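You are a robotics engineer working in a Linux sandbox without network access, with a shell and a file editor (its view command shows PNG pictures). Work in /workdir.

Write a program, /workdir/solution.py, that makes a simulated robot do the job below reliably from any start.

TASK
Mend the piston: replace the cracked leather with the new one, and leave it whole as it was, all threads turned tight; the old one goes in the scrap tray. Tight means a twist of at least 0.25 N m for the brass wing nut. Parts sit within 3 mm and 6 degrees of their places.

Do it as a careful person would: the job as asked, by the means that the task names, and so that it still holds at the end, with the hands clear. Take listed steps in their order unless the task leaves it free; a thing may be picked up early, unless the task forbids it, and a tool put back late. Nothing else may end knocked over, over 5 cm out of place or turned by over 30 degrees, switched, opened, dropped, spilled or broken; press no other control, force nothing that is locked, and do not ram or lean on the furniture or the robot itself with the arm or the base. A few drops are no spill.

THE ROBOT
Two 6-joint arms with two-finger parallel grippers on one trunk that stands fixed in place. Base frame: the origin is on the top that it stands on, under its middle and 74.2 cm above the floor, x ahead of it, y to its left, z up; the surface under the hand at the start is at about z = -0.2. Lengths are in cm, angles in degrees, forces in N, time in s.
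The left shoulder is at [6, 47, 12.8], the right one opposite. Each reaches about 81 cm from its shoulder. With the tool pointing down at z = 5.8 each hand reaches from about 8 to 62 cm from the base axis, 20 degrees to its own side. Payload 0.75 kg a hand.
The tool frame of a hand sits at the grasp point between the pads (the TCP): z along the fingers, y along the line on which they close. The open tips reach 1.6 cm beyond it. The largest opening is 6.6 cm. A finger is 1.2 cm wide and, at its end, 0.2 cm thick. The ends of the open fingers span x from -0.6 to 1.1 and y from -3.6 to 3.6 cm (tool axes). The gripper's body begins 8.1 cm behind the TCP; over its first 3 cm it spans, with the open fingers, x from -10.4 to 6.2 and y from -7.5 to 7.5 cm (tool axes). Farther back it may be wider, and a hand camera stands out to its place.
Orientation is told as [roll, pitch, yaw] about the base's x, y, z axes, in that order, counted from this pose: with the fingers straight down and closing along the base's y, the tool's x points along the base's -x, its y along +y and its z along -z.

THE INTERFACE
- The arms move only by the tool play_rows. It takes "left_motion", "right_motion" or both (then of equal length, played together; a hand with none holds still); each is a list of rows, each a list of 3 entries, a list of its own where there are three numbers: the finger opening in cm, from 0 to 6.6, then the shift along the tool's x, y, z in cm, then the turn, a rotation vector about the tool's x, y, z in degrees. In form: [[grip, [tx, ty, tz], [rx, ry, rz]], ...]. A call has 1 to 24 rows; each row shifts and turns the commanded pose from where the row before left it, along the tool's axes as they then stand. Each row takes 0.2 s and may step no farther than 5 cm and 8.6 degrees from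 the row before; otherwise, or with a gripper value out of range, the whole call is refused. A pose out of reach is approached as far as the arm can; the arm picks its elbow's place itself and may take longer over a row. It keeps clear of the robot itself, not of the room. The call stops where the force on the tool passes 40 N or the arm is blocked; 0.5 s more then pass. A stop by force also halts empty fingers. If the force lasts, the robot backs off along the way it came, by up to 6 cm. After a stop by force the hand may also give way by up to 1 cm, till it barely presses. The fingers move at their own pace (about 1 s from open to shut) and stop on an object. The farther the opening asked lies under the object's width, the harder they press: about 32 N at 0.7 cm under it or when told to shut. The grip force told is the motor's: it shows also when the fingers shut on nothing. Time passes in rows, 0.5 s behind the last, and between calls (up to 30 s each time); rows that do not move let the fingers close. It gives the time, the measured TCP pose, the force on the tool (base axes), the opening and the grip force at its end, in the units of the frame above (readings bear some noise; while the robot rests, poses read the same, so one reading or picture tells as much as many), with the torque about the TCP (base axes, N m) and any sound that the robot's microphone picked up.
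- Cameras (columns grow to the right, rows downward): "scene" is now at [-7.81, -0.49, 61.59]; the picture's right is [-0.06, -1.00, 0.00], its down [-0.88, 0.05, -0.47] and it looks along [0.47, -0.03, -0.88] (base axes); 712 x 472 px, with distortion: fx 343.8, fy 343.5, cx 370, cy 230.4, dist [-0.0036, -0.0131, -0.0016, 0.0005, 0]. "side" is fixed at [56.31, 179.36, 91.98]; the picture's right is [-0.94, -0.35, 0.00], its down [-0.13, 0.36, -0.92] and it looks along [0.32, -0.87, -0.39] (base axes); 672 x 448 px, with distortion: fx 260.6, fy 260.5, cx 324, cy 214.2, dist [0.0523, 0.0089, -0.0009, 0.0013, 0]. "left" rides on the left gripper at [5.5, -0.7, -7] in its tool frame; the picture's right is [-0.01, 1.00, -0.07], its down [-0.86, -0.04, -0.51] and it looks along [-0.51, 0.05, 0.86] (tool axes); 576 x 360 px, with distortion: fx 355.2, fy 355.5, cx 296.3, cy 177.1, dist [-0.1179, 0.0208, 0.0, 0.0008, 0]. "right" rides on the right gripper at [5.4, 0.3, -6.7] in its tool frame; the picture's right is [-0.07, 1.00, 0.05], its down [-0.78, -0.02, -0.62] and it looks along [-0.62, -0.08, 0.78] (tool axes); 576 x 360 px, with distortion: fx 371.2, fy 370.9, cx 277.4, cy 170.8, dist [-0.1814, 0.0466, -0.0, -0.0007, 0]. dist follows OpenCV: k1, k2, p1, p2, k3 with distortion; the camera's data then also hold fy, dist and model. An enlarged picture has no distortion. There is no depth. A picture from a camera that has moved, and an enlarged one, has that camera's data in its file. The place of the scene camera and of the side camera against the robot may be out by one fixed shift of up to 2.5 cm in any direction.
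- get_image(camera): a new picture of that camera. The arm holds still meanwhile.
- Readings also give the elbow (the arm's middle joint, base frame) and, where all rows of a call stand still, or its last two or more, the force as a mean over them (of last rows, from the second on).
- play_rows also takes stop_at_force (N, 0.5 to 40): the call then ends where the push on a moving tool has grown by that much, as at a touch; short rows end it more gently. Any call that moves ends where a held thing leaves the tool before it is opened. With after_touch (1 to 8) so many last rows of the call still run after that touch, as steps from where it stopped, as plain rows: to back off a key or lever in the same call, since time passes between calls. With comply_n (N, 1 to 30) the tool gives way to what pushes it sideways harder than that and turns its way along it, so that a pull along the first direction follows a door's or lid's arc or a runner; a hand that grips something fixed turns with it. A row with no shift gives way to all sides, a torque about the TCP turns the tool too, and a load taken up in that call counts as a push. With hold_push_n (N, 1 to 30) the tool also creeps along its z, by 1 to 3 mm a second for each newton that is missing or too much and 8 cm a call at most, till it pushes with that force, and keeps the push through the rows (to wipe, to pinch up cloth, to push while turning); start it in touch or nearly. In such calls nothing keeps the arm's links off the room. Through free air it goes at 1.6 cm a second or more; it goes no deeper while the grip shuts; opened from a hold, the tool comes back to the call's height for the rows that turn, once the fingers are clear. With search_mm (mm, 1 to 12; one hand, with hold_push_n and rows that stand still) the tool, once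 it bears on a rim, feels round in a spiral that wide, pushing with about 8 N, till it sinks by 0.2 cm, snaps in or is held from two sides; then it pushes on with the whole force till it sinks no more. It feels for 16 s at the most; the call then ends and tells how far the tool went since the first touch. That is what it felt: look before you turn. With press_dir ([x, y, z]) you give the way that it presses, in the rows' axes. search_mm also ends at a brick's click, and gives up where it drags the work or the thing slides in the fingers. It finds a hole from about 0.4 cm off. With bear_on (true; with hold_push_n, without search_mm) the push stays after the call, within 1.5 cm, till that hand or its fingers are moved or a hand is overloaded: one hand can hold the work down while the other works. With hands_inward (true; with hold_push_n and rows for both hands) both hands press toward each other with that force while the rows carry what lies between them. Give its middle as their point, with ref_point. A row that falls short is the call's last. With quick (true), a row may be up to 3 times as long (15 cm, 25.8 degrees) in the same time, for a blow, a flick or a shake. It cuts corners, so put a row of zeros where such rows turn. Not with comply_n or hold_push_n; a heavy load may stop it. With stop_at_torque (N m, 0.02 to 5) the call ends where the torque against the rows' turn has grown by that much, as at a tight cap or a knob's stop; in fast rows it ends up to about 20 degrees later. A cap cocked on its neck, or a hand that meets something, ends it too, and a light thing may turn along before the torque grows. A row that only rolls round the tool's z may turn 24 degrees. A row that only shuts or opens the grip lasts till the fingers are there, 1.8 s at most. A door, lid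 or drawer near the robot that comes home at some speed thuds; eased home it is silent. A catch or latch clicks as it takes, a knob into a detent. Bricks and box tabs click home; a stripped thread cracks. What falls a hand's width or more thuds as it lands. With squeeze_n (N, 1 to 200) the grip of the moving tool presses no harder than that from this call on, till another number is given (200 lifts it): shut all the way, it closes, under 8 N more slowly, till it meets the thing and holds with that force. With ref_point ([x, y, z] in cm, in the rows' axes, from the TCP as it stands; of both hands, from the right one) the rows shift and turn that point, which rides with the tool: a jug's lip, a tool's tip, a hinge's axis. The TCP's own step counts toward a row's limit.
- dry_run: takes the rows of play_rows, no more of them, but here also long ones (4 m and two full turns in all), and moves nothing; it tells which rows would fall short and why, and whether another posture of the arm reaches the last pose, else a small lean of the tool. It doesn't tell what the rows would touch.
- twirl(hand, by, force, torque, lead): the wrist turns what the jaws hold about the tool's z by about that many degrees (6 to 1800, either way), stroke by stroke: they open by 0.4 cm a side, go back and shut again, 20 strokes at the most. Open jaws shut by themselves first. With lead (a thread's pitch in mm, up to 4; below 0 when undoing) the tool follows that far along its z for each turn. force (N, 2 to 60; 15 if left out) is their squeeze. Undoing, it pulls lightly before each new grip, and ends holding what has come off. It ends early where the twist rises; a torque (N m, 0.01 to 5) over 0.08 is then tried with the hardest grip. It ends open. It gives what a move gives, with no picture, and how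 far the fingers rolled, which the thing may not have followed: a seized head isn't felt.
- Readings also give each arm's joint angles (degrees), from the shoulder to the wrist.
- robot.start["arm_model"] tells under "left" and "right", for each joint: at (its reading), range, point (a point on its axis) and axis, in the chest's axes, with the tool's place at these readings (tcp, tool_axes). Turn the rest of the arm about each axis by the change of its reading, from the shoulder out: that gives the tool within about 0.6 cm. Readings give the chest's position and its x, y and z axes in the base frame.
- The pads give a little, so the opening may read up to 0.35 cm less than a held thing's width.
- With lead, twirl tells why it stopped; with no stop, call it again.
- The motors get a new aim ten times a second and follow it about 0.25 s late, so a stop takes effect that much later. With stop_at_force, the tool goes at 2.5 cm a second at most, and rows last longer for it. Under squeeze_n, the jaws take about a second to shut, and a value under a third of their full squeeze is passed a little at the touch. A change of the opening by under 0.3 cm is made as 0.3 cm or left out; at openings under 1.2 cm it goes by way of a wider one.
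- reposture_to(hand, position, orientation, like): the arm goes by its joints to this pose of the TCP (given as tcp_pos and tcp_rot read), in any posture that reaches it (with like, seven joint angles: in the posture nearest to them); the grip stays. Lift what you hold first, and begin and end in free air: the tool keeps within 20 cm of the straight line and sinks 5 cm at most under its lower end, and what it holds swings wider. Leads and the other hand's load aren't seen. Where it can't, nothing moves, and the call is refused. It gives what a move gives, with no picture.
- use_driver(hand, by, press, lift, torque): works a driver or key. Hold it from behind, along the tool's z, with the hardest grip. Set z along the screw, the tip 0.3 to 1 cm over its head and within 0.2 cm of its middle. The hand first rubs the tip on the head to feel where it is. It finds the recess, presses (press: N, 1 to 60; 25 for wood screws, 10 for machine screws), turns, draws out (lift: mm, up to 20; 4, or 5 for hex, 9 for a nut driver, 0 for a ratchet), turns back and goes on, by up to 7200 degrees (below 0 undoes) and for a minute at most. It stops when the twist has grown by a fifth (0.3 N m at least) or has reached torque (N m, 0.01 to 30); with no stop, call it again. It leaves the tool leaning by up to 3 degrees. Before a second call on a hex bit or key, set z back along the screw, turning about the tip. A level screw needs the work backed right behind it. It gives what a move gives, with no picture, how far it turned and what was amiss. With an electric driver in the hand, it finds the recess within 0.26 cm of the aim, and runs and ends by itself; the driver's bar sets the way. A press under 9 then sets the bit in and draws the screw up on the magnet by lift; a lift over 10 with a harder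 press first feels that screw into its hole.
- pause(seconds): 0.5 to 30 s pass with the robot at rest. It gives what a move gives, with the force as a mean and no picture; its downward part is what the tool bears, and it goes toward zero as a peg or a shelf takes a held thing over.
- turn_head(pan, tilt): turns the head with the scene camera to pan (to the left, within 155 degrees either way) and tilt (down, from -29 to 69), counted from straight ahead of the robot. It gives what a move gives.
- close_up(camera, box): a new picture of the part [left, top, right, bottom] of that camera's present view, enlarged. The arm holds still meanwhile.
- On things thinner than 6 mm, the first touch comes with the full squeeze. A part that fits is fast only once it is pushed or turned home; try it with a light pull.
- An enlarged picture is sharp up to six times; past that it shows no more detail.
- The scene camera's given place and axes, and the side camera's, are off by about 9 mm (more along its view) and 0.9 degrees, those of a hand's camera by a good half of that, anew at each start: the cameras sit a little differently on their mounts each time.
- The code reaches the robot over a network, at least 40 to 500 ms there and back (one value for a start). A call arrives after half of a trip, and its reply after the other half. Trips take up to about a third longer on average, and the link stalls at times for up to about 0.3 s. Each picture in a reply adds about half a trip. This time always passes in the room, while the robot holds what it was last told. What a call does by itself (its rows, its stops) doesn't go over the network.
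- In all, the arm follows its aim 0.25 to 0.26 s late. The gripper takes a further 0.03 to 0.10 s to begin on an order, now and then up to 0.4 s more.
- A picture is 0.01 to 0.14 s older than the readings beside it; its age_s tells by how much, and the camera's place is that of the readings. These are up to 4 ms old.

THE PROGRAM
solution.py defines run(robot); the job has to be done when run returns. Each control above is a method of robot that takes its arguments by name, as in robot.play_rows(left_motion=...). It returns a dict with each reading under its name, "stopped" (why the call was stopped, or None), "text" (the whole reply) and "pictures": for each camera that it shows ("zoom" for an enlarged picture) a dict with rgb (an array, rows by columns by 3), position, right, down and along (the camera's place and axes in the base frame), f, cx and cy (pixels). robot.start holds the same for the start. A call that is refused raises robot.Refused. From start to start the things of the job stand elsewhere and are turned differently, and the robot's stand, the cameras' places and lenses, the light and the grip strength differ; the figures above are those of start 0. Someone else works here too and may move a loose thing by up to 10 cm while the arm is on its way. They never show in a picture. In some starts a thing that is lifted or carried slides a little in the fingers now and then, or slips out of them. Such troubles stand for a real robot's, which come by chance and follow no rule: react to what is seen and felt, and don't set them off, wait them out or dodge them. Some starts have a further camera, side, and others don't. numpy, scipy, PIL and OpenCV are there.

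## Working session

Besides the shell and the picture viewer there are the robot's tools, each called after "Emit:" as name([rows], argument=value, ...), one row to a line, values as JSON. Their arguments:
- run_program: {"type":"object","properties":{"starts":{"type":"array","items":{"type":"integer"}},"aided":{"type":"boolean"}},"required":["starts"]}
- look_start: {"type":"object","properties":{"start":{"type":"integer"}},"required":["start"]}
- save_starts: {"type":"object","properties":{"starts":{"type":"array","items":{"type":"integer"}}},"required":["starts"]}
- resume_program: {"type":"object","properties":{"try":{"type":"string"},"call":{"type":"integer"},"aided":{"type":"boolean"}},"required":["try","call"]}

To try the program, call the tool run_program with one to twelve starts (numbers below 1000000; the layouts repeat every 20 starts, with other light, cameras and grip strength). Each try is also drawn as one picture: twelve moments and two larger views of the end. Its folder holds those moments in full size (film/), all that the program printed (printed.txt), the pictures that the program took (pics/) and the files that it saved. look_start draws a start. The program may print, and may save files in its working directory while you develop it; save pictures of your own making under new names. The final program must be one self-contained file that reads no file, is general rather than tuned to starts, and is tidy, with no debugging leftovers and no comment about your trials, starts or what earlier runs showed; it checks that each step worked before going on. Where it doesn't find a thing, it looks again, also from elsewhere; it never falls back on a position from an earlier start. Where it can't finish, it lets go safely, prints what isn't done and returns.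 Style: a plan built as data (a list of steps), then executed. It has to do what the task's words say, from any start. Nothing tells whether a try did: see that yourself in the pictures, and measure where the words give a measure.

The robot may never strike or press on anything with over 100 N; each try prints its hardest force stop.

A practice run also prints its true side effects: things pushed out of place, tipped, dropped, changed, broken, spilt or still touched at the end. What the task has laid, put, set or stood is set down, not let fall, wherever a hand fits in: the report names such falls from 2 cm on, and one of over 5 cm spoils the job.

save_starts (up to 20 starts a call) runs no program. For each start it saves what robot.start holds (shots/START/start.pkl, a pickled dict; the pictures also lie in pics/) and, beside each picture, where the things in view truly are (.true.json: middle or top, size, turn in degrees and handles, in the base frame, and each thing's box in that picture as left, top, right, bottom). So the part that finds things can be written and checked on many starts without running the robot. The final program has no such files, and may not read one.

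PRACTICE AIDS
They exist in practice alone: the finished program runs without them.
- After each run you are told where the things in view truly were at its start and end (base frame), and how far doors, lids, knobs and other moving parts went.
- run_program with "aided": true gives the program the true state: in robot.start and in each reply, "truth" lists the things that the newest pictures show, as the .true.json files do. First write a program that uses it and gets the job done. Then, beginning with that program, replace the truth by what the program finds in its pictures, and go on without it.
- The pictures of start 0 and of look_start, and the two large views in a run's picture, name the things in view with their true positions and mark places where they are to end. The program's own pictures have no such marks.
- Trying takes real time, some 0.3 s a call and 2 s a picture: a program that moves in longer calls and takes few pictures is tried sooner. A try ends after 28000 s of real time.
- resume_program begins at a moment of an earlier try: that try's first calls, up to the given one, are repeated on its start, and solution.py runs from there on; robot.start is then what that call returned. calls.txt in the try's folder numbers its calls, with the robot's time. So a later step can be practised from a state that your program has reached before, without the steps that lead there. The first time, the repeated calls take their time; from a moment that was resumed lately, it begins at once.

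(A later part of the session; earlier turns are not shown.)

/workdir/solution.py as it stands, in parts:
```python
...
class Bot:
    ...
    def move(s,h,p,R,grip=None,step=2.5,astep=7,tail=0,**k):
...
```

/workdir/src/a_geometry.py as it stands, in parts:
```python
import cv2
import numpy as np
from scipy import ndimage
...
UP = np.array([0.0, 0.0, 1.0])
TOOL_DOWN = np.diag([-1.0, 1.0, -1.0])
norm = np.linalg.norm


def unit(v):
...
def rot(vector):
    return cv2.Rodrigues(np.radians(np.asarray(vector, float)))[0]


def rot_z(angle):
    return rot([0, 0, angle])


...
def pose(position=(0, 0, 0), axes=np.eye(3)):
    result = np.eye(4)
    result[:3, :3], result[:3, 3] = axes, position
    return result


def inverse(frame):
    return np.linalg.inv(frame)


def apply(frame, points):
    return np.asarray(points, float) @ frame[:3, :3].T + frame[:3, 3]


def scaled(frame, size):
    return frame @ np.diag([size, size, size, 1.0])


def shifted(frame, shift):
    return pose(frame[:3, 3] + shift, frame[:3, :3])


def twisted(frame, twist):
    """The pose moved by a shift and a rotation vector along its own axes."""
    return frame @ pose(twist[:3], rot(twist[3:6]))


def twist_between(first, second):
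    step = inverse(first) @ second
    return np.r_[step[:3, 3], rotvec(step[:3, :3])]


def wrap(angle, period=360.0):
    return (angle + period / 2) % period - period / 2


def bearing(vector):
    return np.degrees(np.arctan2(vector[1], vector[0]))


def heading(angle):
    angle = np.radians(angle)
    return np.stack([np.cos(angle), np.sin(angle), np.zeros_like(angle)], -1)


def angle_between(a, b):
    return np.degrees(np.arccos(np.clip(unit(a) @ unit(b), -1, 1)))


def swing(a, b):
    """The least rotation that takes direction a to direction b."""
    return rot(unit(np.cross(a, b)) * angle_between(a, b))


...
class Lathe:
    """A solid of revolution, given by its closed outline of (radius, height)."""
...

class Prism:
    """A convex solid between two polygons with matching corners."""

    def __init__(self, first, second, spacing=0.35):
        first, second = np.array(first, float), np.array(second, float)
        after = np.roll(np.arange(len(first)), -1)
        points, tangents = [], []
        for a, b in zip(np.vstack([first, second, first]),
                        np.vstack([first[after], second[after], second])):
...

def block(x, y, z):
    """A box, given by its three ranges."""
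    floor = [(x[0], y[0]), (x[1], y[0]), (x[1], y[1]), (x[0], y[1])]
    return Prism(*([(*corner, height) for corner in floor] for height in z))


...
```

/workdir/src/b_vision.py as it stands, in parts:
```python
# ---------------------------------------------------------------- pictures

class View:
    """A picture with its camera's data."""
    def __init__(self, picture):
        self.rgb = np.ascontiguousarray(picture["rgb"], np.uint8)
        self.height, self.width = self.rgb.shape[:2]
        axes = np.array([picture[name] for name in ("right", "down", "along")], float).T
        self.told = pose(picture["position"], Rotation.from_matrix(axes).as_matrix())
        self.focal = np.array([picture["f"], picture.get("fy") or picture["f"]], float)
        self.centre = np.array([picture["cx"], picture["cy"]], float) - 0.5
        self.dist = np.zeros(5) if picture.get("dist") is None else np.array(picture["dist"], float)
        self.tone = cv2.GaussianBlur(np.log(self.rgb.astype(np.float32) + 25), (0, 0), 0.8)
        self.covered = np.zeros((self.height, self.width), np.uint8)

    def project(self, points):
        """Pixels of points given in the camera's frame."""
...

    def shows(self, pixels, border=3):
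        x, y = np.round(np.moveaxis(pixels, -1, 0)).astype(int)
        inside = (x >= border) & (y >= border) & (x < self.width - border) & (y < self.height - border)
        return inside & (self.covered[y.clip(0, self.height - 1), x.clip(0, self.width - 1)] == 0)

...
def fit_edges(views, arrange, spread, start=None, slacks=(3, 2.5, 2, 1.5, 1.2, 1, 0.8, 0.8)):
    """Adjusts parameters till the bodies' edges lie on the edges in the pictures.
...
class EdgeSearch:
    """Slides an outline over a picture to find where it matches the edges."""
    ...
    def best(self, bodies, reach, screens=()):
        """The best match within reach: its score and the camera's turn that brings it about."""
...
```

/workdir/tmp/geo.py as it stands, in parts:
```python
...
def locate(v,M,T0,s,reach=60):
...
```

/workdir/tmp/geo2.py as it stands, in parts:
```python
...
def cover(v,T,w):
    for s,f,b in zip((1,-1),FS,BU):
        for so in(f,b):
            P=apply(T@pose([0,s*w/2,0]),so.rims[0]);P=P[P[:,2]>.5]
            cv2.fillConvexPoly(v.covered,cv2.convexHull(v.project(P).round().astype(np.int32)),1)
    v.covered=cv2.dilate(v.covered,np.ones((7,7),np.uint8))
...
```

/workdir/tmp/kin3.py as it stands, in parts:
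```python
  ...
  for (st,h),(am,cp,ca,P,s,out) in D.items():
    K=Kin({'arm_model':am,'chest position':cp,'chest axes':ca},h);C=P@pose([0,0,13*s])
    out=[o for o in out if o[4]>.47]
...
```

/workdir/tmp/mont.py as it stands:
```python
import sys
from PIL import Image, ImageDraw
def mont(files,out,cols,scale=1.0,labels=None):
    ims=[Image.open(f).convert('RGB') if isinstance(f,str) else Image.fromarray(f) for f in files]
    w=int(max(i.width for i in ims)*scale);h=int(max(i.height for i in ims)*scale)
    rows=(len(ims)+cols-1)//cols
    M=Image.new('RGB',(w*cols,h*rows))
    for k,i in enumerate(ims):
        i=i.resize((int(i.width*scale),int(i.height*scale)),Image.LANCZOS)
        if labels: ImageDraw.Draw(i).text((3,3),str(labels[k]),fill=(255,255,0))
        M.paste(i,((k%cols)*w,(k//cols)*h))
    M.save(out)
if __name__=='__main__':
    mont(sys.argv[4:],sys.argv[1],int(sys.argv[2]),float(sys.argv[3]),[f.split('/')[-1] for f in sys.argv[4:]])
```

View /workdir/tmp/a.jpg

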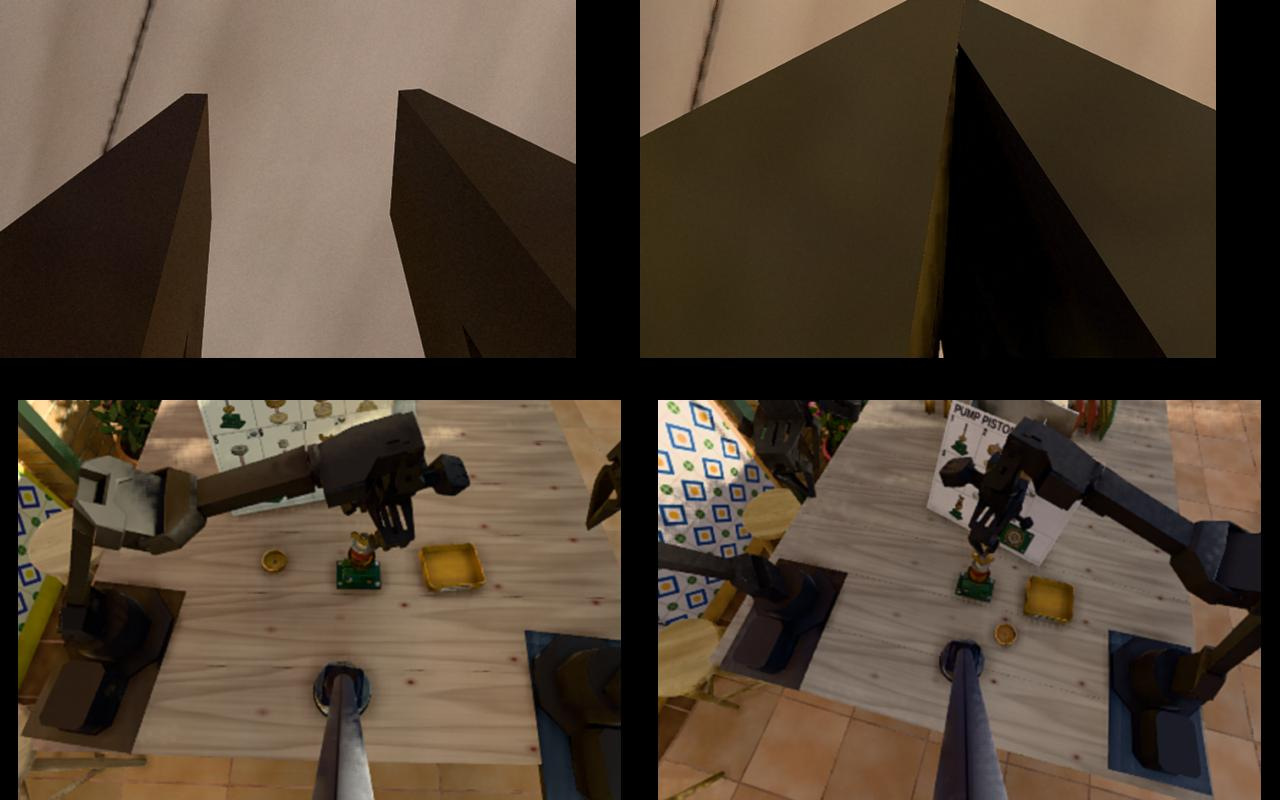

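```bash
cd /workdir && cat > src/c_shapes.py <<'E'
# ---------------------------------------------------------------- shapes
# The piston's shapes are nominal; their common size factor is measured.

BORE = 0.6
ROD_TOP = 15.6
BOTH_SIDES = (1, -1)


@dataclass(frozen=True, eq=False)
class Part:
    """A part of the piston. Its frame sits in the middle of its underside, z up."""
    name: str
    solids: list
    seat: float         # height of its underside on the piston
    height: float
    radius: float
    grip_radius: float
    grip_height: float  # height of the fingertips over its underside


def ring(*outside):
    return [Lathe((BORE, 0), *outside, (BORE, outside[-1][1]))]


def wing(side):
    outline = [(0.8, 0), (2.37, 1.27), (2.54, 2.04), (2.1, 2.5), (1.43, 2.33), (0.8, 1.2)]
    return Prism(*([(side * x, y, z) for x, z in outline] for y in (-0.22, 0.22)), spacing=0.2)


def stand():
    """The bolted foot with its clamp, and the rod with its flange."""
    hexagon = heading(np.arange(30.0, 360, 60))
    solids = [block((-5.1, 5.1), (-3.5, 3.5), (0, 0.58)),
              Lathe((0, 3.94), (0.8, 3.94), (0.8, 6.78), (2.5, 6.78), (2.5, 7.5), (0.5, 7.5),
                    (0.5, ROD_TOP - 0.2), (0.4, ROD_TOP), (0, ROD_TOP))]
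    for y in BOTH_SIDES:
        solids.append(block((-3.48, 3.48), (0.2 * y, 2.16 * y), (0.58, 3.94)))
        for x in BOTH_SIDES:
            solids.append(Prism(*(0.58 * hexagon + [4.28 * x, 2.645 * y, z]
                                  for z in (0.58, 0.95)), spacing=0.25))
            solids.append(Prism(*(0.66 * hexagon[:, [0, 2, 1]] + [2.24 * x, out * y, 2.32]
                                  for out in (2.16, 2.71)), spacing=0.25))
    return solids


STAND = stand()
CUP = ring((2.79, 0), (2.79, 1.6), (2.54, 1.6), (2.54, 0.4))
OLD_LEATHER = Part("cracked leather", CUP, 7.5, 1.6, 2.8, 2.79, 0.55)
NEW_LEATHER = Part("new leather", CUP, 7.5, 1.6, 2.8, 2.79, 0.55)
FOLLOWER = Part("brass follower", ring((2.2, 0), (2.2, 0.78), (1.9, 0.78), (1.9, 2.4)),
                7.9, 2.4, 2.2, 1.9, 1.5)
VALVE = Part("red rubber valve", ring((2.15, 0), (2.15, 0.36), (1.09, 0.36), (1.09, 1.3)),
             10.3, 1.3, 2.15, 1.09, 0.6)
GUARD = Part("steel valve guard", ring((1.1, 0), (1.1, 0.62), (2.11, 0.62), (2.11, 1.4)),
             11.6, 1.4, 2.11, 2.11, 0.65)
SPACER = Part("white spacer", ring((1.1, 0), (1.1, 1.1)), 13.0, 1.1, 1.1, 1.1, 0.35)
NUT = Part("brass wing nut", ring((1.05, 0), (0.89, 1.34)) + [wing(side) for side in BOTH_SIDES],
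           14.1, 2.5, 2.55, 1.0, 0.4)


def finger(side, back):
    """A finger of a shut hand in the tool's frame, from its tip to z = back."""
    sections = []
    for z in (1.6, back):
        x0, x1, y0, y1 = [-0.15, 0.845, 0, 0.152] + (1.6 - z) * np.array([-0.352, 0.199, 0.096, 0.444])
        sections.append([(x0, side * y0, z), (x1, side * y0, z), (x1, side * y1, z), (x0, side * y1, z)])
    solid = Prism(*sections, spacing=0.08)
    solid.rims = tuple(rim[solid.rims[0][:, 2] > back + 0.01] for rim in solid.rims)
    return solid


OPEN = 6.6
PAD = np.array([0.35, 0, 1.6])
FINGER_ENDS = [[finger(side, -1.5)] for side in BOTH_SIDES]
FINGERS = [[finger(side, -6), block((0, 3.1), (0.4 * side, 2.8 * side), (-6, -3.2))]
           for side in BOTH_SIDES]


def finger_bodies(pair, tool, width):
    return [(solids, tool @ pose([0, side * width / 2, 0])) for solids, side in zip(pair, BOTH_SIDES)]


def lattice(xs, ys, zs):
    return np.array(list(product(xs, ys, zs)), float)


GRIPPER_BODY = np.vstack([lattice((-3.5, 0, 3), np.linspace(-7.5, 7.5, 7), (-8.1, -13)),
                          lattice((-6, -8, -10.4), (-2.3, 0, 2.3), (-9, -13)),
                          lattice((4.5, 7), (-1.8, 1.8), (-6.3, -10)),
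                          lattice((-4, 4), (-4, 4), (-17, -23))])


def hand_points(width):
    """Points on the outside of a hand, in the tool's frame."""
    sections = [((-0.2, 0.9), 0.2, 1.6), ((-0.7, 1.2), 0.9, 0), ((-1.3, 1.5), 1.6, -1.5),
                ((-2, 3.1), 2.8, -3.8), ((-3, 3.1), 2.8, -6)]
    return np.vstack([GRIPPER_BODY] + [lattice(xs, np.multiply(BOTH_SIDES, width / 2 + thick), [z])
                                       for xs, thick, z in sections])


E
cat > src/d_arm.py <<'E'
# ---------------------------------------------------------------- arms

class Trouble(Exception):
    """A step did not work."""


class Halted(Trouble):
    """The robot stopped a move."""


def rot_y(angle):
    return rot([0, angle, 0])


def tool_axes(azimuth, lean=0.0):
    """Fingers down, their tips leaning toward the azimuth; the camera looks that way too."""
    return rot_z(azimuth) @ rot_y(-lean) @ TOOL_DOWN


def eased(count):
    """Shares of the way for a move of count full rows that starts and ends gently."""
    steps = np.r_[0.5, np.ones(max(0, int(np.ceil(count)) - 1)), 0.5, 0.15, 0.04]
    return np.cumsum(steps) / steps.sum()


class Arm:
    """An arm with its hand and camera. Its poses are where the tool truly is: the readings
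    are corrected by joint offsets, and the commands lead each joint by its friction."""
    STRETCH = np.array([0.005, 0.013, 0.008, 0, 0.006, 0])
    PLAY = np.array([0.22, 1.25, 0.7, 0.25, 0.35, 0.3])

    def __init__(self, robot, name):
        self.robot, self.name = robot, name
        start, model = robot.start, robot.start["arm_model"][name]
        chest = pose(start["chest position"], np.array(start["chest axes"]).T)
        chain = apply(chest, [*np.array(model["point"])[[1, 3, 5]], model["tcp"]])
        self.shoulder, self.lengths = chain[0], norm(np.diff(chain, axis=0), axis=1)
        self.middle = np.array([-70 * np.sign(self.shoulder[1]), 40, 60, 0, 80, 0])
        self.offsets = np.zeros(6)
        self.bias, self.play, self.side = np.array([0, -0.5, -0.3, 0, 0, 0]), self.PLAY, np.zeros(6)
        self.aim = self.camera = None
        self.opening = OPEN
        self.note(start)

    # Kinematics: waist, shoulder, elbow, forearm roll, wrist pitch, tool spin.

    def forward(self, joints):
        upper = rot_z(joints[0]) @ rot_y(joints[1])
        fore = upper @ rot_y(joints[2])
        hand = fore @ rot_z(joints[3]) @ rot_y(joints[4]) @ rot_z(joints[5])
        return pose(self.shoulder + self.lengths @ [upper[:, 2], fore[:, 2], hand[:, 2]], hand)

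    def backward(self, frame):
        upper, fore, hand = self.lengths
        wrist = frame[:3, 3] - hand * frame[:3, 2] - self.shoulder
        bend = np.arccos(np.clip((wrist @ wrist - upper ** 2 - fore ** 2) / (2 * upper * fore), -1, 1))
        lift = angle_between(wrist, UP) - bearing([upper + fore * np.cos(bend), fore * np.sin(bend)])
        rest = (rot_z(bearing(wrist)) @ rot_y(lift + np.degrees(bend))).T @ frame[:3, :3]
        return np.array([bearing(wrist), lift, np.degrees(bend), bearing(rest[:, 2]),
                         angle_between(rest[:, 2], UP), bearing([-rest[2, 0], rest[2, 1]])])

    def tool_at(self, joints, offsets=None):
        offsets = self.offsets if offsets is None else offsets
        return self.forward(joints + offsets + self.STRETCH * (joints - self.middle))

    def joints_for(self, frame):
        return self.middle + (self.backward(frame) - self.offsets - self.middle) / (1 + self.STRETCH)

    def reaches(self, frame, least_bend=16):
        waist, lift, bend, roll, pitch, spin = self.joints_for(frame)
        return (abs(waist - self.middle[0]) < 90 and -35 < lift < 80 and least_bend < bend < 150
                and abs(roll) < 80 and 15 < pitch < 122 and abs(spin) < 170)

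    # Readings.

    def note(self, reply):
        def reading(name):
            return np.array(reply[f"{self.name}_{name}"], float)

        axes = Rotation.from_euler("xyz", reading("tcp_rot"), degrees=True).as_matrix() @ TOOL_DOWN
        self.joints = self.backward(pose(reading("tcp_pos"), axes))
        self.width, self.twist = float(reading("width")), reading("torque")[2]

    @property
    def tool(self):
        return self.tool_at(self.joints)

    def look(self):
        """A picture from the hand's camera, with its place and with the fingers masked."""
        view = View(self.robot.get_image(camera=self.name)["pictures"][self.name])
        if self.camera is None:
            self.camera = self.find_mount(view)
        view.frame = self.tool @ self.camera
        for solids, frame in finger_bodies(FINGERS, inverse(self.camera), self.width):
            for solid in solids:
                view.cover(apply(frame, solid.rims[0]))
        return view

    def find_mount(self, view):
        """The camera's place on the tool, from where it sees the fingers."""
        told = inverse(view.told) @ self.forward(self.joints)
        search, matches = EdgeSearch(view), []
        for depth in np.arange(-2.6, 2.61, 0.1):
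            tool = shifted(told, depth * UP)
            score, turn = search.best(finger_bodies(FINGER_ENDS, tool, self.width), 60)
            seen = apply(turn, tool[:3, 3])
            matches.append((score, seen * tool[2, 3] / seen[2] - told[:3, 3]))

        def arrange(twist):
            return [(finger_bodies(FINGER_ENDS, twisted(np.eye(4), twist) @ told, self.width), ())]

        twist, _ = fit_edges([view], arrange, [0.4, 0.4, 0.7, 0.4, 0.4, 0.4],
                             np.r_[max(matches, key=first)[1], 0, 0, 0], (5, 4, 3, 2, 2, 1.5, 1, 1, 0.8, 0.8))
        trace("mount", self.name, twist, view.support(*arrange(twist)[0])[0])  #dev
        return inverse(twisted(np.eye(4), twist) @ told)

    # Moves.

    def reset_aim(self):
        """In free air: makes the commanded pose known again."""
        self.aim = self.forward(self.joints + self.bias)
        angles = Rotation.from_matrix(self.aim[:3, :3] @ TOOL_DOWN).as_euler("xyz", degrees=True)
        self.note(self.robot.reposture_to(hand=self.name, position=self.aim[:3, 3].tolist(),
                                          orientation=angles.tolist()))
        self.side = np.zeros(6)

    def send(self, twists, **options):
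        """Plays rows; tells why they were stopped, if they were."""
        rows = [[self.opening, list(map(float, t[:3])), list(map(float, t[3:]))] for t in twists]
        for begin in range(0, len(rows), 24):
            reply = self.robot.play_rows(**{f"{self.name}_motion": rows[begin:begin + 24]}, **options)
            self.note(reply)
            if reply["stopped"]:
                self.aim = None
                raise Halted(reply["stopped"])

    def follow(self, path, free=True):
        """Goes through the joint readings of path. In free air it learns the friction as it goes."""
        aim = self.forward(self.joints + self.bias) if self.aim is None else self.aim
        began, side_before, twists = self.joints, self.side, []
        for before, joints in zip([began, *path], path):
            self.side = np.clip(self.side + (joints - before) / 0.015, -1, 1)
            goal = self.forward(joints + self.bias + self.side * self.play)
            whole = twist_between(aim, goal)
            for left in range(int(max(norm(whole[:3]) / 4.9, norm(whole[3:]) / 8.5)) + 1, 0, -1):
                twists.append(twist_between(aim, goal) / left)
                aim = twisted(aim, twists[-1])
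        if self.aim is not None:
            self.aim = aim
        self.send(twists)
        if free:
            short = np.clip(path[-1] - self.joints, -1, 1)
            turned_back = (self.side * side_before < -0.9) & (abs(path[-1] - began).max() < 4)
            play = np.clip(self.play + turned_back * self.side * short / 2, 0.5 * self.PLAY, 1.5 * self.PLAY)
            self.bias, self.play = self.bias + short - self.side * (play - self.play), play

    def line(self, goal, step=2.0):
        """The joint path that takes the tool straight to the goal."""
        start = self.tool
        whole = twist_between(start, goal)
        return [self.joints_for(twisted(start, share * whole))
                for share in eased(max(norm(whole[:3]) / step, norm(whole[3:]) / 7))]

    def settle(self, goal, across=0.04, upright=0.08):
        """Corrects the last fraction of a move in free air."""
        for _ in range(7):
            miss = apply(self.tool, PAD) - apply(goal, PAD)
            trace("   settle", miss, self.joints - self.joints_for(goal), self.side, self.bias, self.play)  #dev
            if (norm(miss[:2]) < across and abs(miss[2]) < upright
                    and norm(twist_between(self.tool, goal)[3:]) < 0.5 + 4 * across):
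                break
            self.follow([self.joints_for(goal)])

    def grip(self, opening, squeeze=20):
        self.opening = float(np.clip(opening, 0, OPEN))
        self.send(np.zeros((3, 6)), squeeze_n=squeeze)


E
python - <<'E'
import re
p='/workdir/src/a_geometry.py';s=open(p).read()
s=s.replace("import cv2\n","from dataclasses import dataclass\nfrom itertools import product\nfrom operator import itemgetter\n\nimport cv2\n",1).replace("norm = np.linalg.norm\n","norm = np.linalg.norm\nfirst = itemgetter(0)\n")
s=s.replace("def twist_between(first, second):\n    step = inverse(first) @ second","def twist_between(start, end):\n    step = inverse(start) @ end")
a=s.index("class Prism");b=s.index("def block")
s=s[:a]+re.sub(r'\bsecond\b','back',re.sub(r'\bfirst\b','front',s[a:b]))+s[b:]
open(p,'w').write(s)
p='/workdir/src/b_vision.py';s=open(p).read()
s=s.replace("        self.focal =","        self.frame = self.told\n        self.focal =",1)
s=s.replace("    def shows(self",'''    def cover(self, points):
        """Marks what lies behind the hull of these points as out of sight."""
        hull = cv2.convexHull(self.project(points[points[:, 2] > 0.5]).round().astype(np.int32))
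        cv2.fillConvexPoly(self.covered, hull, 1)
        cv2.polylines(self.covered, [hull], True, 1, 6)

    def shows(self''',1)
s+='''def locate(view, model, guesses, spread, reach, screens=()):
    """Finds a thing, made of (solids, pose in its frame), near one of the guessed poses; it may
    lie up to reach pixels off in its own xy plane. Gives the picture's support and the pose."""
    to_camera = inverse(view.frame)
    screens = moved(to_camera, screens)
    search, matches = EdgeSearch(view, 5), []
    for guess in guesses:
        guess = to_camera @ guess
        score, turn = search.best(moved(guess, model), reach, screens)
        ray, normal = apply(turn, guess[:3, 3]), guess[:3, 2]
        depth = np.clip((guess[:3, 3] @ normal) / (ray @ normal), 0.6, 1.6)
        matches.append((score, pose(ray * depth, guess[:3, :3])))
    fits = []
    for _, guess in sorted(matches, key=first)[-2:]:
        twist, _ = fit_edges([view], lambda t: [(moved(twisted(guess, t), model), screens)], spread)
        found = twisted(guess, twist)
        support, counts = view.support(moved(found, model), screens)
        fits.append((support @ counts / max(counts.sum(), 30), view.frame @ found))
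    snap(view, moved(to_camera @ max(fits, key=first)[1], model), screens, max(fits, key=first)[0])  #dev
    return max(fits, key=first)


def moved(frame, bodies):
    return [(solids, frame @ own) for solids, own in bodies]


'''
open(p,'w').write(s)
E
cat > dev/hooks.py <<'E'

# ======================= dev hooks
import pickle, sys, time, traceback, os
np.set_printoptions(precision=2, suppress=True, linewidth=220)
_OUT = None; _LOG = []; _N = [0]; _DIR = '.'
def trace(*a):
    print(f"[{len(_LOG)-1}]", *[round(float(x), 3) if isinstance(x, (float, np.floating)) else x for x in a], file=_OUT or sys.stdout, flush=True)
def snap(view, bodies, screens=(), label=''):
    k = 2
    im = cv2.resize(view.rgb, None, fx=k, fy=k, interpolation=cv2.INTER_CUBIC)
    im = cv2.LUT(im, (255 * (np.arange(256) / 255.) ** 0.7).astype(np.uint8))
    if bodies:
        _, o, px, n = view.outline(bodies, screens)
        for p, i in zip(px, o): cv2.circle(im, tuple(np.round(((p + .5) * k - .5) * 16).astype(int)), 14, [(255, 0, 255), (0, 255, 255), (0, 0, 255)][i % 3], -1, cv2.LINE_AA, 4)
    _N[0] += 1
    cv2.putText(im, f"{len(_LOG)-1} {label if isinstance(label, str) else round(float(label), 2)}", (8, 36), 0, 1.3, (255, 255, 0), 3)
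    cv2.imwrite(f"{_DIR}/s{len(_LOG)-1:04d}_{_N[0]:03d}.jpg", im[..., ::-1], [1, 85])
class Recorder:
    def __init__(s, robot):
        s.r = robot; s.start = robot.start; s.Refused = robot.Refused; _LOG.append(('start', {}, robot.start))
    def __getattr__(s, n):
        def call(**k):
            try: r = getattr(s.r, n)(**k)
            except s.Refused as e:
                _LOG.append((n, k, {'refused': str(e)})); trace('REFUSED', n, e); raise
            _LOG.append((n, k, r))
            if r.get('stopped'): trace('STOPPED', n, r['stopped'], '|', r['text'][:300].replace('\n', ' '))
            odd = {q: r[q] for q in r if not q.startswith(('left_', 'right_', 'chest', 'head')) and q not in ('stopped', 'text', 'clock', 'pictures', 'truth')}
            if odd: trace('NOTE', n, odd)
            return r
        return call
def truth_of(name):
    for n, k, r in _LOG[::-1]:
        for o in r.get('truth') or []:
            if o['name'] == name and 'centre' in o: return o
def last(key):
    for n, k, r in _LOG[::-1]:
        if key in r: return r[key]
_run = run
def run(robot):
    global _OUT
    _OUT = open(_DIR + '/out.txt', 'w'); t = time.process_time()
    try: _run(Recorder(robot))
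    except Exception: trace(traceback.format_exc()); print(traceback.format_exc()[-900:])
    finally:
        trace('END calls', len(_LOG), 'pics', sum(len(r.get('pictures', ())) for n, k, r in _LOG), 'clock', last('clock'), 'cpu', time.process_time() - t)
        if _DIR == '.': pickle.dump(_LOG, open('log.pkl', 'wb'))
E
cat > build.py <<'E'
import sys,glob,re
# usage: build.py final | dev [extra files...]
s=''.join(open(f).read() for f in sorted(glob.glob('/workdir/src/*.py')))
if sys.argv[1]=='final':
    s=''.join(l for l in s.splitlines(True) if not l.rstrip().endswith('#dev')).rstrip()+'\n'
else:
    s+=''.join(open(f).read() for f in sys.argv[2:])+open('/workdir/dev/hooks.py').read()
compile(s,'solution.py','exec')
open('/workdir/solution.py','w').write(s);print(len(s.splitlines()),'lines')
E
cat > dev/e4.py <<'E'
def sweep(a, b, step=4.0):
    return [a + s * (b - a) for s in eased((abs(b - a) * [1, 1, 1, .6, .6, .5]).max() / step)]
def run(robot):
    arms = [Arm(robot, h) for h in ('left', 'right')]
    c = truth_of('cracked leather'); n = truth_of('brass wing nut'); z0 = truth_of('scrap tray')['foot_top_z'][0]
    s0 = (n['foot_top_z'][1] + n['foot_top_z'][0] + n['centre'][2] - 3 * z0) / (16.6 + 14.1 + 15.35)
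    P0 = pose([*c['centre'][:2], z0], rot_z(c['yaw'])); size = 1.0
    stack = [OLD_LEATHER, FOLLOWER, VALVE, GUARD, SPACER, NUT]
    PIV = 12
    def model(size, stack): return moved(scaled(np.eye(4), size) @ pose(-PIV * UP), [(STAND, np.eye(4))] + [(p.solids, pose(p.seat * UP)) for p in stack])
    def go(a, T): a.follow(sweep(a.joints, a.joints_for(T)))
    for a in arms:
        a.look(); a.reset_aim()
        go(a, pose([20, 30 * np.sign(a.shoulder[1]), 28], tool_axes(-50 * np.sign(a.shoulder[1]), 15)))
    a = min(arms, key=lambda a: norm(a.shoulder - P0[:3, 3])); az = bearing(P0[:3, 3] - a.shoulder)
    P = shifted(P0, PIV * s0 * UP); Pg = P; sights = []
    for k, (back, z, lean, daz) in enumerate([(8, 26, 0, 0), (9, 13, 20, 40), (4, 21, 0, -40)]):
        go(a, pose(P0[:3, 3] - back * heading(az + daz) + z * UP, tool_axes(az + daz, lean)))
        v = a.look()
        G = [P] if k else [twisted(P, [0, 0, dz, *t, 0]) for dz in (-2, 0, 2) for t in ((0, 0), (4, 0), (-4, 0), (0, 4), (0, -4))]
        su, T = locate(v, model(size, stack), G, [1, 1, 1, 4, 4, 4], 40 if k else 90)
        seen = inverse(v.frame) @ T; seen[:3, 3] /= size; sights.append((a.joints, seen))
        def res(x):
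            Q = twisted(Pg, [*x[6:9], 0, 0, x[9]])
            return np.r_[np.ravel([twist_between(Q, a.tool_at(q, x[:6]) @ a.camera @ pose(m[:3, 3] * (1 + x[10]), m[:3, :3])) * [20, 20, 12, 4, 4, 3] for q, m in sights]), x / [1.3, 1, 1, 3, 3, 2.5, 1, 1, 1, 1, .06]]
        x = least_squares(res, np.zeros(11)).x
        a.offsets = x[:6]; size = 1 + x[10]; P = twisted(Pg, [*x[6:9], 0, 0, x[9]])
        trace('calib', su, x, 'size', size, s0, 'res', res(x)[:-11])
    def look_piston(stack):
        nonlocal P
        su, T = locate(a.look(), model(size, stack), [P], [.2, .2, .2, .5, .5, .5], 15)
        trace('piston', su, twist_between(P, T)); P = T
    def on_rod(z, az, pad=PAD):
        R = swing(UP, P[:3, 2]) @ tool_axes(az)
        return pose(apply(P, (z - PIV) * size * UP) - R @ pad, R)
    def tipz(): return apply(inverse(P) @ a.tool, PAD) / size + PIV * UP
    def st(tag): trace(tag, 'tip', tipz(), 'w', a.width, last(a.name + '_grasp_force'), 'F', last(a.name + '_force'), 'T', last(a.name + '_torque'), 'spin', a.joints[5], 'clock', last('clock'))
    wing = az - 90 + wrap(bearing(P[:3, 0]) - az + 90, 180); NP = np.array([.15, 0, 1.6]); z = 14.5
    go(a, on_rod(z + 3.3, az, NP)); look_piston(stack)
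    go(a, on_rod(z + 3.3, wing, NP)); look_piston(stack)
    for k in range(26):
        T = on_rod(z, wing, NP); a.follow(a.line(T, .7)); a.settle(T); st('ready')
        v = a.look()
        su, N = locate(v, [(NUT.solids, scaled(np.eye(4), size))], [pose(apply(P, (z - .4 - PIV) * size * UP), rot_z(wing + d)) for d in (-20, -10, 0, 10, 20)], [.05, .05, .3, .5, .5, 10], 10)
        zn = apply(inverse(P), N[:3, 3]) / size + PIV * UP
        trace('nut', su, zn, wrap(bearing(N[:3, 0]) - wing, 180), truth_of('brass wing nut'))
        a.grip(0, 25); st('gripped')
        for j in range(3):
            a.follow([a.joints_for(on_rod(z + .1 * (j + s) / 3, wing + 60 * (j + s), NP)) for s in eased(7)], free=False); st('turned')
        z1 = tipz()[2]
        a.follow(a.line(shifted(a.tool, .8 * UP), .3), free=False); st('pulled')
        if tipz()[2] > z1 + .5: break
        a.follow([a.joints + [0, .02, .015, 0, 0, 0]], free=False)
        a.grip(OPEN); st('opened')
        z = zn[2] + .45
        a.follow([a.joints_for(on_rod(z, wing + 180 * (1 - s), NP)) for s in eased(21)])
    def inhand(part, guess):
        su, N = locate(a.look(), [(part.solids, scaled(np.eye(4), size))], [a.tool @ guess], [.2, .1, .2, 3, 3, 5], 15)
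        H = inverse(a.tool) @ N; trace('inhand', part.name, su, twist_between(guess, H), truth_of(part.name)); return H
    def lay(part, H, k):
        spot = a.shoulder * [1, 1, 0] + (24 + 7 * (k // 2)) * heading(a.middle[0] * (1.25 - .2 * (k % 2))) + (P[2, 3] - PIV * size) * UP
        T = pose(spot + (1.6 + part.grip_height * size) * UP, tool_axes(bearing(spot - a.shoulder)))
        go(a, shifted(T, 17 * UP)); inhand(part, H); go(a, shifted(T, 2 * UP)); a.settle(shifted(T, 2 * UP), .1, .2)
        a.follow(a.line(shifted(T, -.6 * UP), .4), free=False); trace('down', twist_between(T, a.tool)); st('down')
        a.grip(OPEN); trace('opened', twist_between(T, a.tool)); a.follow(a.line(shifted(T, 4 * UP))); G = T @ H
        su, N = locate(a.look(), [(part.solids, scaled(np.eye(4), size))], [G], [.3, .3, .3, 3, 3, 5], 25); trace('laid', su, twist_between(G, N), truth_of(part.name))
        go(a, shifted(T, 19 * UP))
    a.follow(a.line(shifted(a.tool, 2 * UP), .3), free=False); st('lifted')
    H = inhand(NUT, pose(NP + .4 * size * UP, TOOL_DOWN)); stack.pop(); lay(NUT, H, 0)
    for k in range(1, 6):
        part = stack[-1]
        top = on_rod(ROD_TOP + 1 + part.grip_height, az)
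        go(a, shifted(top, UP)); look_piston(stack)
        T = on_rod(part.seat + part.grip_height, az)
        a.follow(a.line(shifted(T, 1.8 * UP), 1)); a.settle(shifted(T, 1.8 * UP), .05, .3); look_piston(stack)
        T = on_rod(part.seat + part.grip_height, az)
        a.follow(a.line(T, .5)); a.settle(T); st('ready ' + part.name); a.grip(0, 20); st('gripped')
        H = inverse(a.tool) @ P @ pose((part.seat - PIV) * size * UP)
        a.follow(a.line(on_rod(ROD_TOP + 1.3 + part.grip_height, az), .5), free=False); st('lifted')
        H = inhand(part, H); stack.pop(); lay(part, H, k)
    go(a, shifted(top, UP)); look_piston(stack)
    go(a, pose(P0[:3, 3] - 3 * heading(az) + 19 * UP, tool_axes(az, 20))); look_piston(stack)
    go(a, pose(P0[:3, 3] - 4 * heading(az) + 14 * UP, tool_axes(az, 45))); look_piston(stack)
    robot.close_up(camera=a.name, box=[170, 90, 410, 240])
E
python build.py dev dev/e4.py
```

```text
799 lines
```

Emit:
run_program(starts=[13], aided=true)

```text
start 13: the program ran to its end; ended at 239 s after 135 calls; force stops 0; side effects: the hand isn't clear of pp nut; pp nut was turned back after it was tightened; picture: runs/006_start13/film.png
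truly, at the start (base frame, cm): new leather middle [23.3, 0.2, 0.5], turned -141.0 degrees; brass follower middle [18.8, 8.3, 8.9], turned -85.0 degrees; red rubber valve middle [18.8, 8.3, 10.8], turned -85.0 degrees; steel valve guard middle [18.8, 8.3, 12.2], turned -85.0 degrees; white spacer middle [18.8, 8.3, 13.5], turned -85.0 degrees; brass wing nut middle [18.8, 8.3, 15.3], turned -85.0 degrees; cracked leather middle [18.8, 8.3, 8.1], turned -85.0 degrees; scrap tray top [22.8, -12.8, 0.1], turned -95.0 degrees; scrap tray middle [22.8, -12.8, 1.1], turned -95.0 degrees; piston leaflet middle [47.0, -0.1, 13.5], turned -72.0 degrees
truly, at the end (base frame, cm): new leather middle [23.3, 0.2, 0.5], turned -141.0 degrees; brass follower middle [18.8, 8.3, 8.9], turned -85.0 degrees; red rubber valve middle [18.8, 8.3, 10.8], turned -85.0 degrees; steel valve guard middle [18.8, 8.3, 12.2], turned -85.0 degrees; white spacer middle [18.8, 8.3, 13.5], turned -84.0 degrees; brass wing nut middle [18.8, 8.3, 15.9], turned -108.0 degrees; cracked leather middle [18.8, 8.3, 8.1], turned -85.0 degrees; scrap tray top [22.8, -12.8, 0.1], turned -95.0 degrees; scrap tray middle [22.8, -12.8, 1.1], turned -95.0 degrees; piston leaflet middle [47.0, -0.1, 13.5], turned -72.0 degrees
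Traceback (most recent call last):
  File "solution.py", line 795, in run
    try: _run(Recorder(robot))
         ~~~~^^^^^^^^^^^^^^^^^
  File "solution.py", line 719, in run
    a.follow(a.line(shifted(a.tool, .8 * UP), .3), free=False); st('pulled')
    ~~~~~~~~^^^^^^^^^^^^^^^^^^^^^^^^^^^^^^^^^^^^^^^^^^^^^^^^^^
  File "solution.py", line 640, in follow
    self.send(twists)
    ~~~~~~~~~^^^^^^^^
  File "solution.py", line 625, in send
    raise Halted(reply["stopped"])
<run_path>.Halted: stopped in row 5 (left hand): the held thing left the tool; the commanded pose is now the measured one
```

```bash
cd /workdir && cut -c1-210 runs/006_start13/out.txt | head -44; echo ...; grep -v -e settle -e turned runs/006_start13/out.txt | tail -32 | cut -c1-200; cat > tmp/show.py <<'E'
import sys,glob;sys.path.insert(0,'/workdir/tmp')
from mont import mont
from PIL import Image
import numpy as np
# show.py run cols scale calls...   (c=crop)
run=glob.glob(f'/workdir/runs/*{sys.argv[1]}')[-1] if sys.argv[1]!='r' else '/workdir/tmp/replay'
cols=int(sys.argv[2]);sc=sys.argv[3];crop=sc.endswith('c');sc=float(sc.rstrip('c'))
fs=sorted(glob.glob(run+'/s0*.jpg')+glob.glob(run+'/s1*.jpg'));num=lambda f:int(f.split('/')[-1][1:5])
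sel=[]
for a in sys.argv[4:]:
    lo,hi=(a.split('-')*2)[:2];sel+=[f for f in fs if int(lo)<=num(f)<=int(hi)]
ims=[np.array(Image.open(f)) for f in sel or fs]
if crop: ims=[i[0:620,280:880] for i in ims]
mont(ims,'/workdir/tmp/a.jpg',cols,sc);print(len(ims))
E
python tmp/show.py 006_start13 4 0.75c
```

```text
[1] NOTE get_image {'taken': ''}
[1] mount left [-0.32  0.04 -0.41  0.71 -0.23  0.08] [0.82 0.81]
[3] NOTE play_rows {"left joints allow a turn about the tool's z of": [170.0, -170.0]}
[4] NOTE get_image {'taken': ''}
[4] mount right [ 0.66 -0.32 -0.72 -0.17  0.56  0.19] [0.88 0.8 ]
[6] NOTE play_rows {"right joints allow a turn about the tool's z of": [170.0, -170.0]}
[7] NOTE play_rows {"left joints allow a turn about the tool's z of": [170.0, -170.0]}
[8] NOTE get_image {'taken': ''}
[8] calib 0.593 [ 0.84  0.17  0.08 -2.5   0.89 -1.52 -0.06 -0.45 -0.07 -0.19  0.  ] size 1.002 1.016 res [-0.   -0.02 -0.01  0.14 -0.02 -0.06]
[9] NOTE play_rows {"left joints allow a turn about the tool's z of": [240.0, -100.0]}
[10] NOTE get_image {'taken': ''}
[10] calib 0.524 [ 0.59  0.05  0.03 -2.5   0.97 -2.06  0.07 -0.53 -0.17  0.03  0.01] size 1.012 1.016 res [-0.07 -0.03  0.    0.3  -0.25  0.11  0.08  0.   -0.02 -0.18  0.3  -0.1 ]
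[11] NOTE play_rows {"left joints allow a turn about the tool's z of": [120.0, -220.0]}
[12] NOTE get_image {'taken': ''}
[12] calib 0.583 [ 0.69  0.09 -0.06 -2.54  0.94 -1.77  0.15 -0.5  -0.14 -0.04  0.01] size 1.013 1.016 res [-0.14 -0.07  0.13  0.19 -0.68 -0.24  0.04  0.06 -0.01 -0.13  0.31 -0.37  0.12 -0.02 -0.13  0.14  0.43  
[13] NOTE play_rows {"left joints allow a turn about the tool's z of": [170.0, -170.0]}
[14] NOTE get_image {'taken': ''}
[14] piston 0.604 [-0.01  0.02  0.03 -0.02 -0.11  0.  ]
[15] NOTE play_rows {"left joints allow a turn about the tool's z of": [160.0, -190.0]}
[16] NOTE get_image {'taken': ''}
[16] piston 0.606 [-0.01 -0.05  0.02 -0.05 -0.06  0.06]
[17] NOTE play_rows {"left joints allow a turn about the tool's z of": [160.0, -190.0]}
[17]    settle [ 0.3  -0.11 -0.31] [ 0.34  0.52 -0.14  0.04 -0.32  0.15] [ 1.    1.    1.    1.   -1.   -0.51] [-0.32 -1.42 -0.67  0.08  0.17 -0.24] [0.22 1.25 0.7  0.25 0.35 0.3 ]
[18] NOTE play_rows {"left joints allow a turn about the tool's z of": [160.0, -180.0]}
[18]    settle [-0.23  0.11  0.06] [-0.24 -0.27  0.27 -0.05  0.12 -0.29] [-1. -1.  1. -1.  1. -1.] [-0.19 -1.28 -0.94  0.1   0.11  0.05] [0.11 1.11 0.7  0.22 0.29 0.3 ]
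[19] NOTE play_rows {"left joints allow a turn about the tool's z of": [160.0, -190.0]}
[19]    settle [ 0.04 -0.29  0.35] [-0.08 -0.18 -0.43 -0.   -0.25  0.24] [ 1.  1. -1.  1. -1.  1.] [-0.15 -1.19 -0.72  0.1   0.25 -0.07] [0.15 1.2  0.49 0.22 0.17 0.18]
[20] NOTE play_rows {"left joints allow a turn about the tool's z of": [160.0, -190.0]}
[20]    settle [ 0.1  -0.05 -0.03] [-0.05  0.08 -0.06  0.31 -0.13  0.02] [ 1.  1.  1.  1.  1. -1.] [-0.11 -1.27 -0.7  -0.21  0.31 -0.08] [0.15 1.2  0.52 0.22 0.24 0.19]
[21] NOTE play_rows {"left joints allow a turn about the tool's z of": [160.0, -190.0]}
[21]    settle [-0.21  0.15  0.14] [-0.05 -0.24  0.06 -0.33  0.46 -0.14] [ 1. -1.  1. -1.  1. -1.] [-0.06 -1.15 -0.76  0.02 -0.15  0.06] [0.15 1.08 0.52 0.12 0.24 0.19]
[22] NOTE play_rows {"left joints allow a turn about the tool's z of": [160.0, -190.0]}
[22]    settle [ 0.07 -0.19  0.16] [ 0.02 -0.07 -0.22 -0.02 -0.25  0.15] [ 1.  1. -1.  1. -1.  1.] [-0.08 -1.12 -0.64  0.03  0.03 -0.05] [0.15 1.12 0.4  0.13 0.17 0.15]
[23] NOTE play_rows {"left joints allow a turn about the tool's z of": [160.0, -190.0]}
[23]    settle [ 0.06 -0.08  0.08] [-0.    0.04 -0.22  0.08  0.03  0.21] [-0.53  1.    1.    1.    1.   -1.  ] [-0.08 -1.16 -0.53 -0.06  0.01 -0.16] [0.15 1.12 0.51 0.13 0.17 0.26]
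[24] NOTE play_rows {"left joints allow a turn about the tool's z of": [160.0, -190.0]}
[24] ready tip [-0.14 -0.03 14.51] w 6.6 0.0 F [1.9, -5.5, -0.6] T [-0.13, -0.06, -0.01] spin 14.242 clock 35.9
[25] NOTE get_image {'taken': ''}
[25] nut 0.511 [-0.03  0.03 14.04] -0.934 {'name': 'brass wing nut', 'centre': [18.8, 8.3, 15.3], 'size': [5.2, 2.1, 2.6], 'yaw': -85.0, 'tilt': 0, 'foot_top_z': [14.0, 16.6]}
[26] NOTE play_rows {"left joints allow a turn about the tool's z of": [160.0, -190.0]}
[26] gripped tip [-0.18  0.02 14.56] w 2.05 23.4 F [2.5, -4.6, 0.6] T [-0.1, -0.07, 0.0] spin 14.063 clock 38.9
[27] NOTE play_rows {"left joints allow a turn about the tool's z of": [220.0, -130.0]}
[27] turned tip [-0.11 -0.22 14.59] w 1.91 19.6 F [2.3, -11.3, 1.9] T [0.16, -0.13, -0.04] spin -45.163 clock 41.6
[28] NOTE play_rows {"left joints allow a turn about the tool's z of": [280.0, -70.0]}
...
[123] NOTE play_rows {"left joints allow a turn about the tool's z of": [160.0, -190.0]}
[124] NOTE play_rows {"left joints allow a turn about the tool's z of": [160.0, -190.0]}
[125] NOTE play_rows {"left joints allow a turn about the tool's z of": [160.0, -190.0]}
[126] NOTE play_rows {"left joints allow a turn about the tool's z of": [160.0, -180.0]}
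[127] NOTE play_rows {"left joints allow a turn about the tool's z of": [160.0, -190.0]}
[128] NOTE play_rows {"left joints allow a turn about the tool's z of": [160.0, -190.0]}
[129] NOTE play_rows {"left joints allow a turn about the tool's z of": [160.0, -190.0]}
[129] ready tip [-0.08 -0.07 15.26] w 6.6 0.2 F [-0.2, 0.3, -3.1] T [0.07, 0.0, 0.02] spin 14.319 clock 225.9
[130] NOTE get_image {'taken': ''}
[130] nut 0.491 [-0.06  0.   14.66] -23.563 {'name': 'brass wing nut', 'centre': [18.8, 8.3, 15.8], 'size': [5.2, 2.1, 2.6], 'yaw': 72.0, 'tilt': 0, 'foot_top_z': [14.6, 17.1]}
[131] NOTE play_rows {"left joints allow a turn about the tool's z of": [160.0, -190.0]}
[131] gripped tip [ 0.06  0.04 15.56] w 1.91 23.0 F [1.4, -0.2, 1.6] T [0.01, 0.0, 0.0] spin 14.311 clock 228.6
[132] NOTE play_rows {"left joints allow a turn about the tool's z of": [220.0, -130.0]}
[133] NOTE play_rows {"left joints allow a turn about the tool's z of": [280.0, -70.0]}
[134] NOTE play_rows {"left joints allow a turn about the tool's z of": [340.0, -10.0]}
[135] STOPPED play_rows stopped in row 5 (left hand): the held thing left the tool; the commanded pose is now the measured one | clock: 238.8 left_tcp_pos: [18.75, 8.15, 17.98] left_tcp_rot: [-2.5, 1.
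[135] NOTE play_rows {"left joints allow a turn about the tool's z of": [340.0, -10.0], 'stopped in row 5 (left hand)': 'the held thing left the tool; the commanded pose is now the measured one'}
[135] Traceback (most recent call last):
  File "solution.py", line 795, in run
    try: _run(Recorder(robot))
         ~~~~^^^^^^^^^^^^^^^^^
  File "solution.py", line 719, in run
    a.follow(a.line(shifted(a.tool, .8 * UP), .3), free=False); st('pulled')
    ~~~~~~~~^^^^^^^^^^^^^^^^^^^^^^^^^^^^^^^^^^^^^^^^^^^^^^^^^^
  File "solution.py", line 640, in follow
    self.send(twists)
    ~~~~~~~~~^^^^^^^^
  File "solution.py", line 625, in send
    raise Halted(reply["stopped"])
<run_path>.Halted: stopped in row 5 (left hand): the held thing left the tool; the commanded pose is now the measured one

[135] END calls 136 pics 19 clock 238.8 cpu 5.258
13
```

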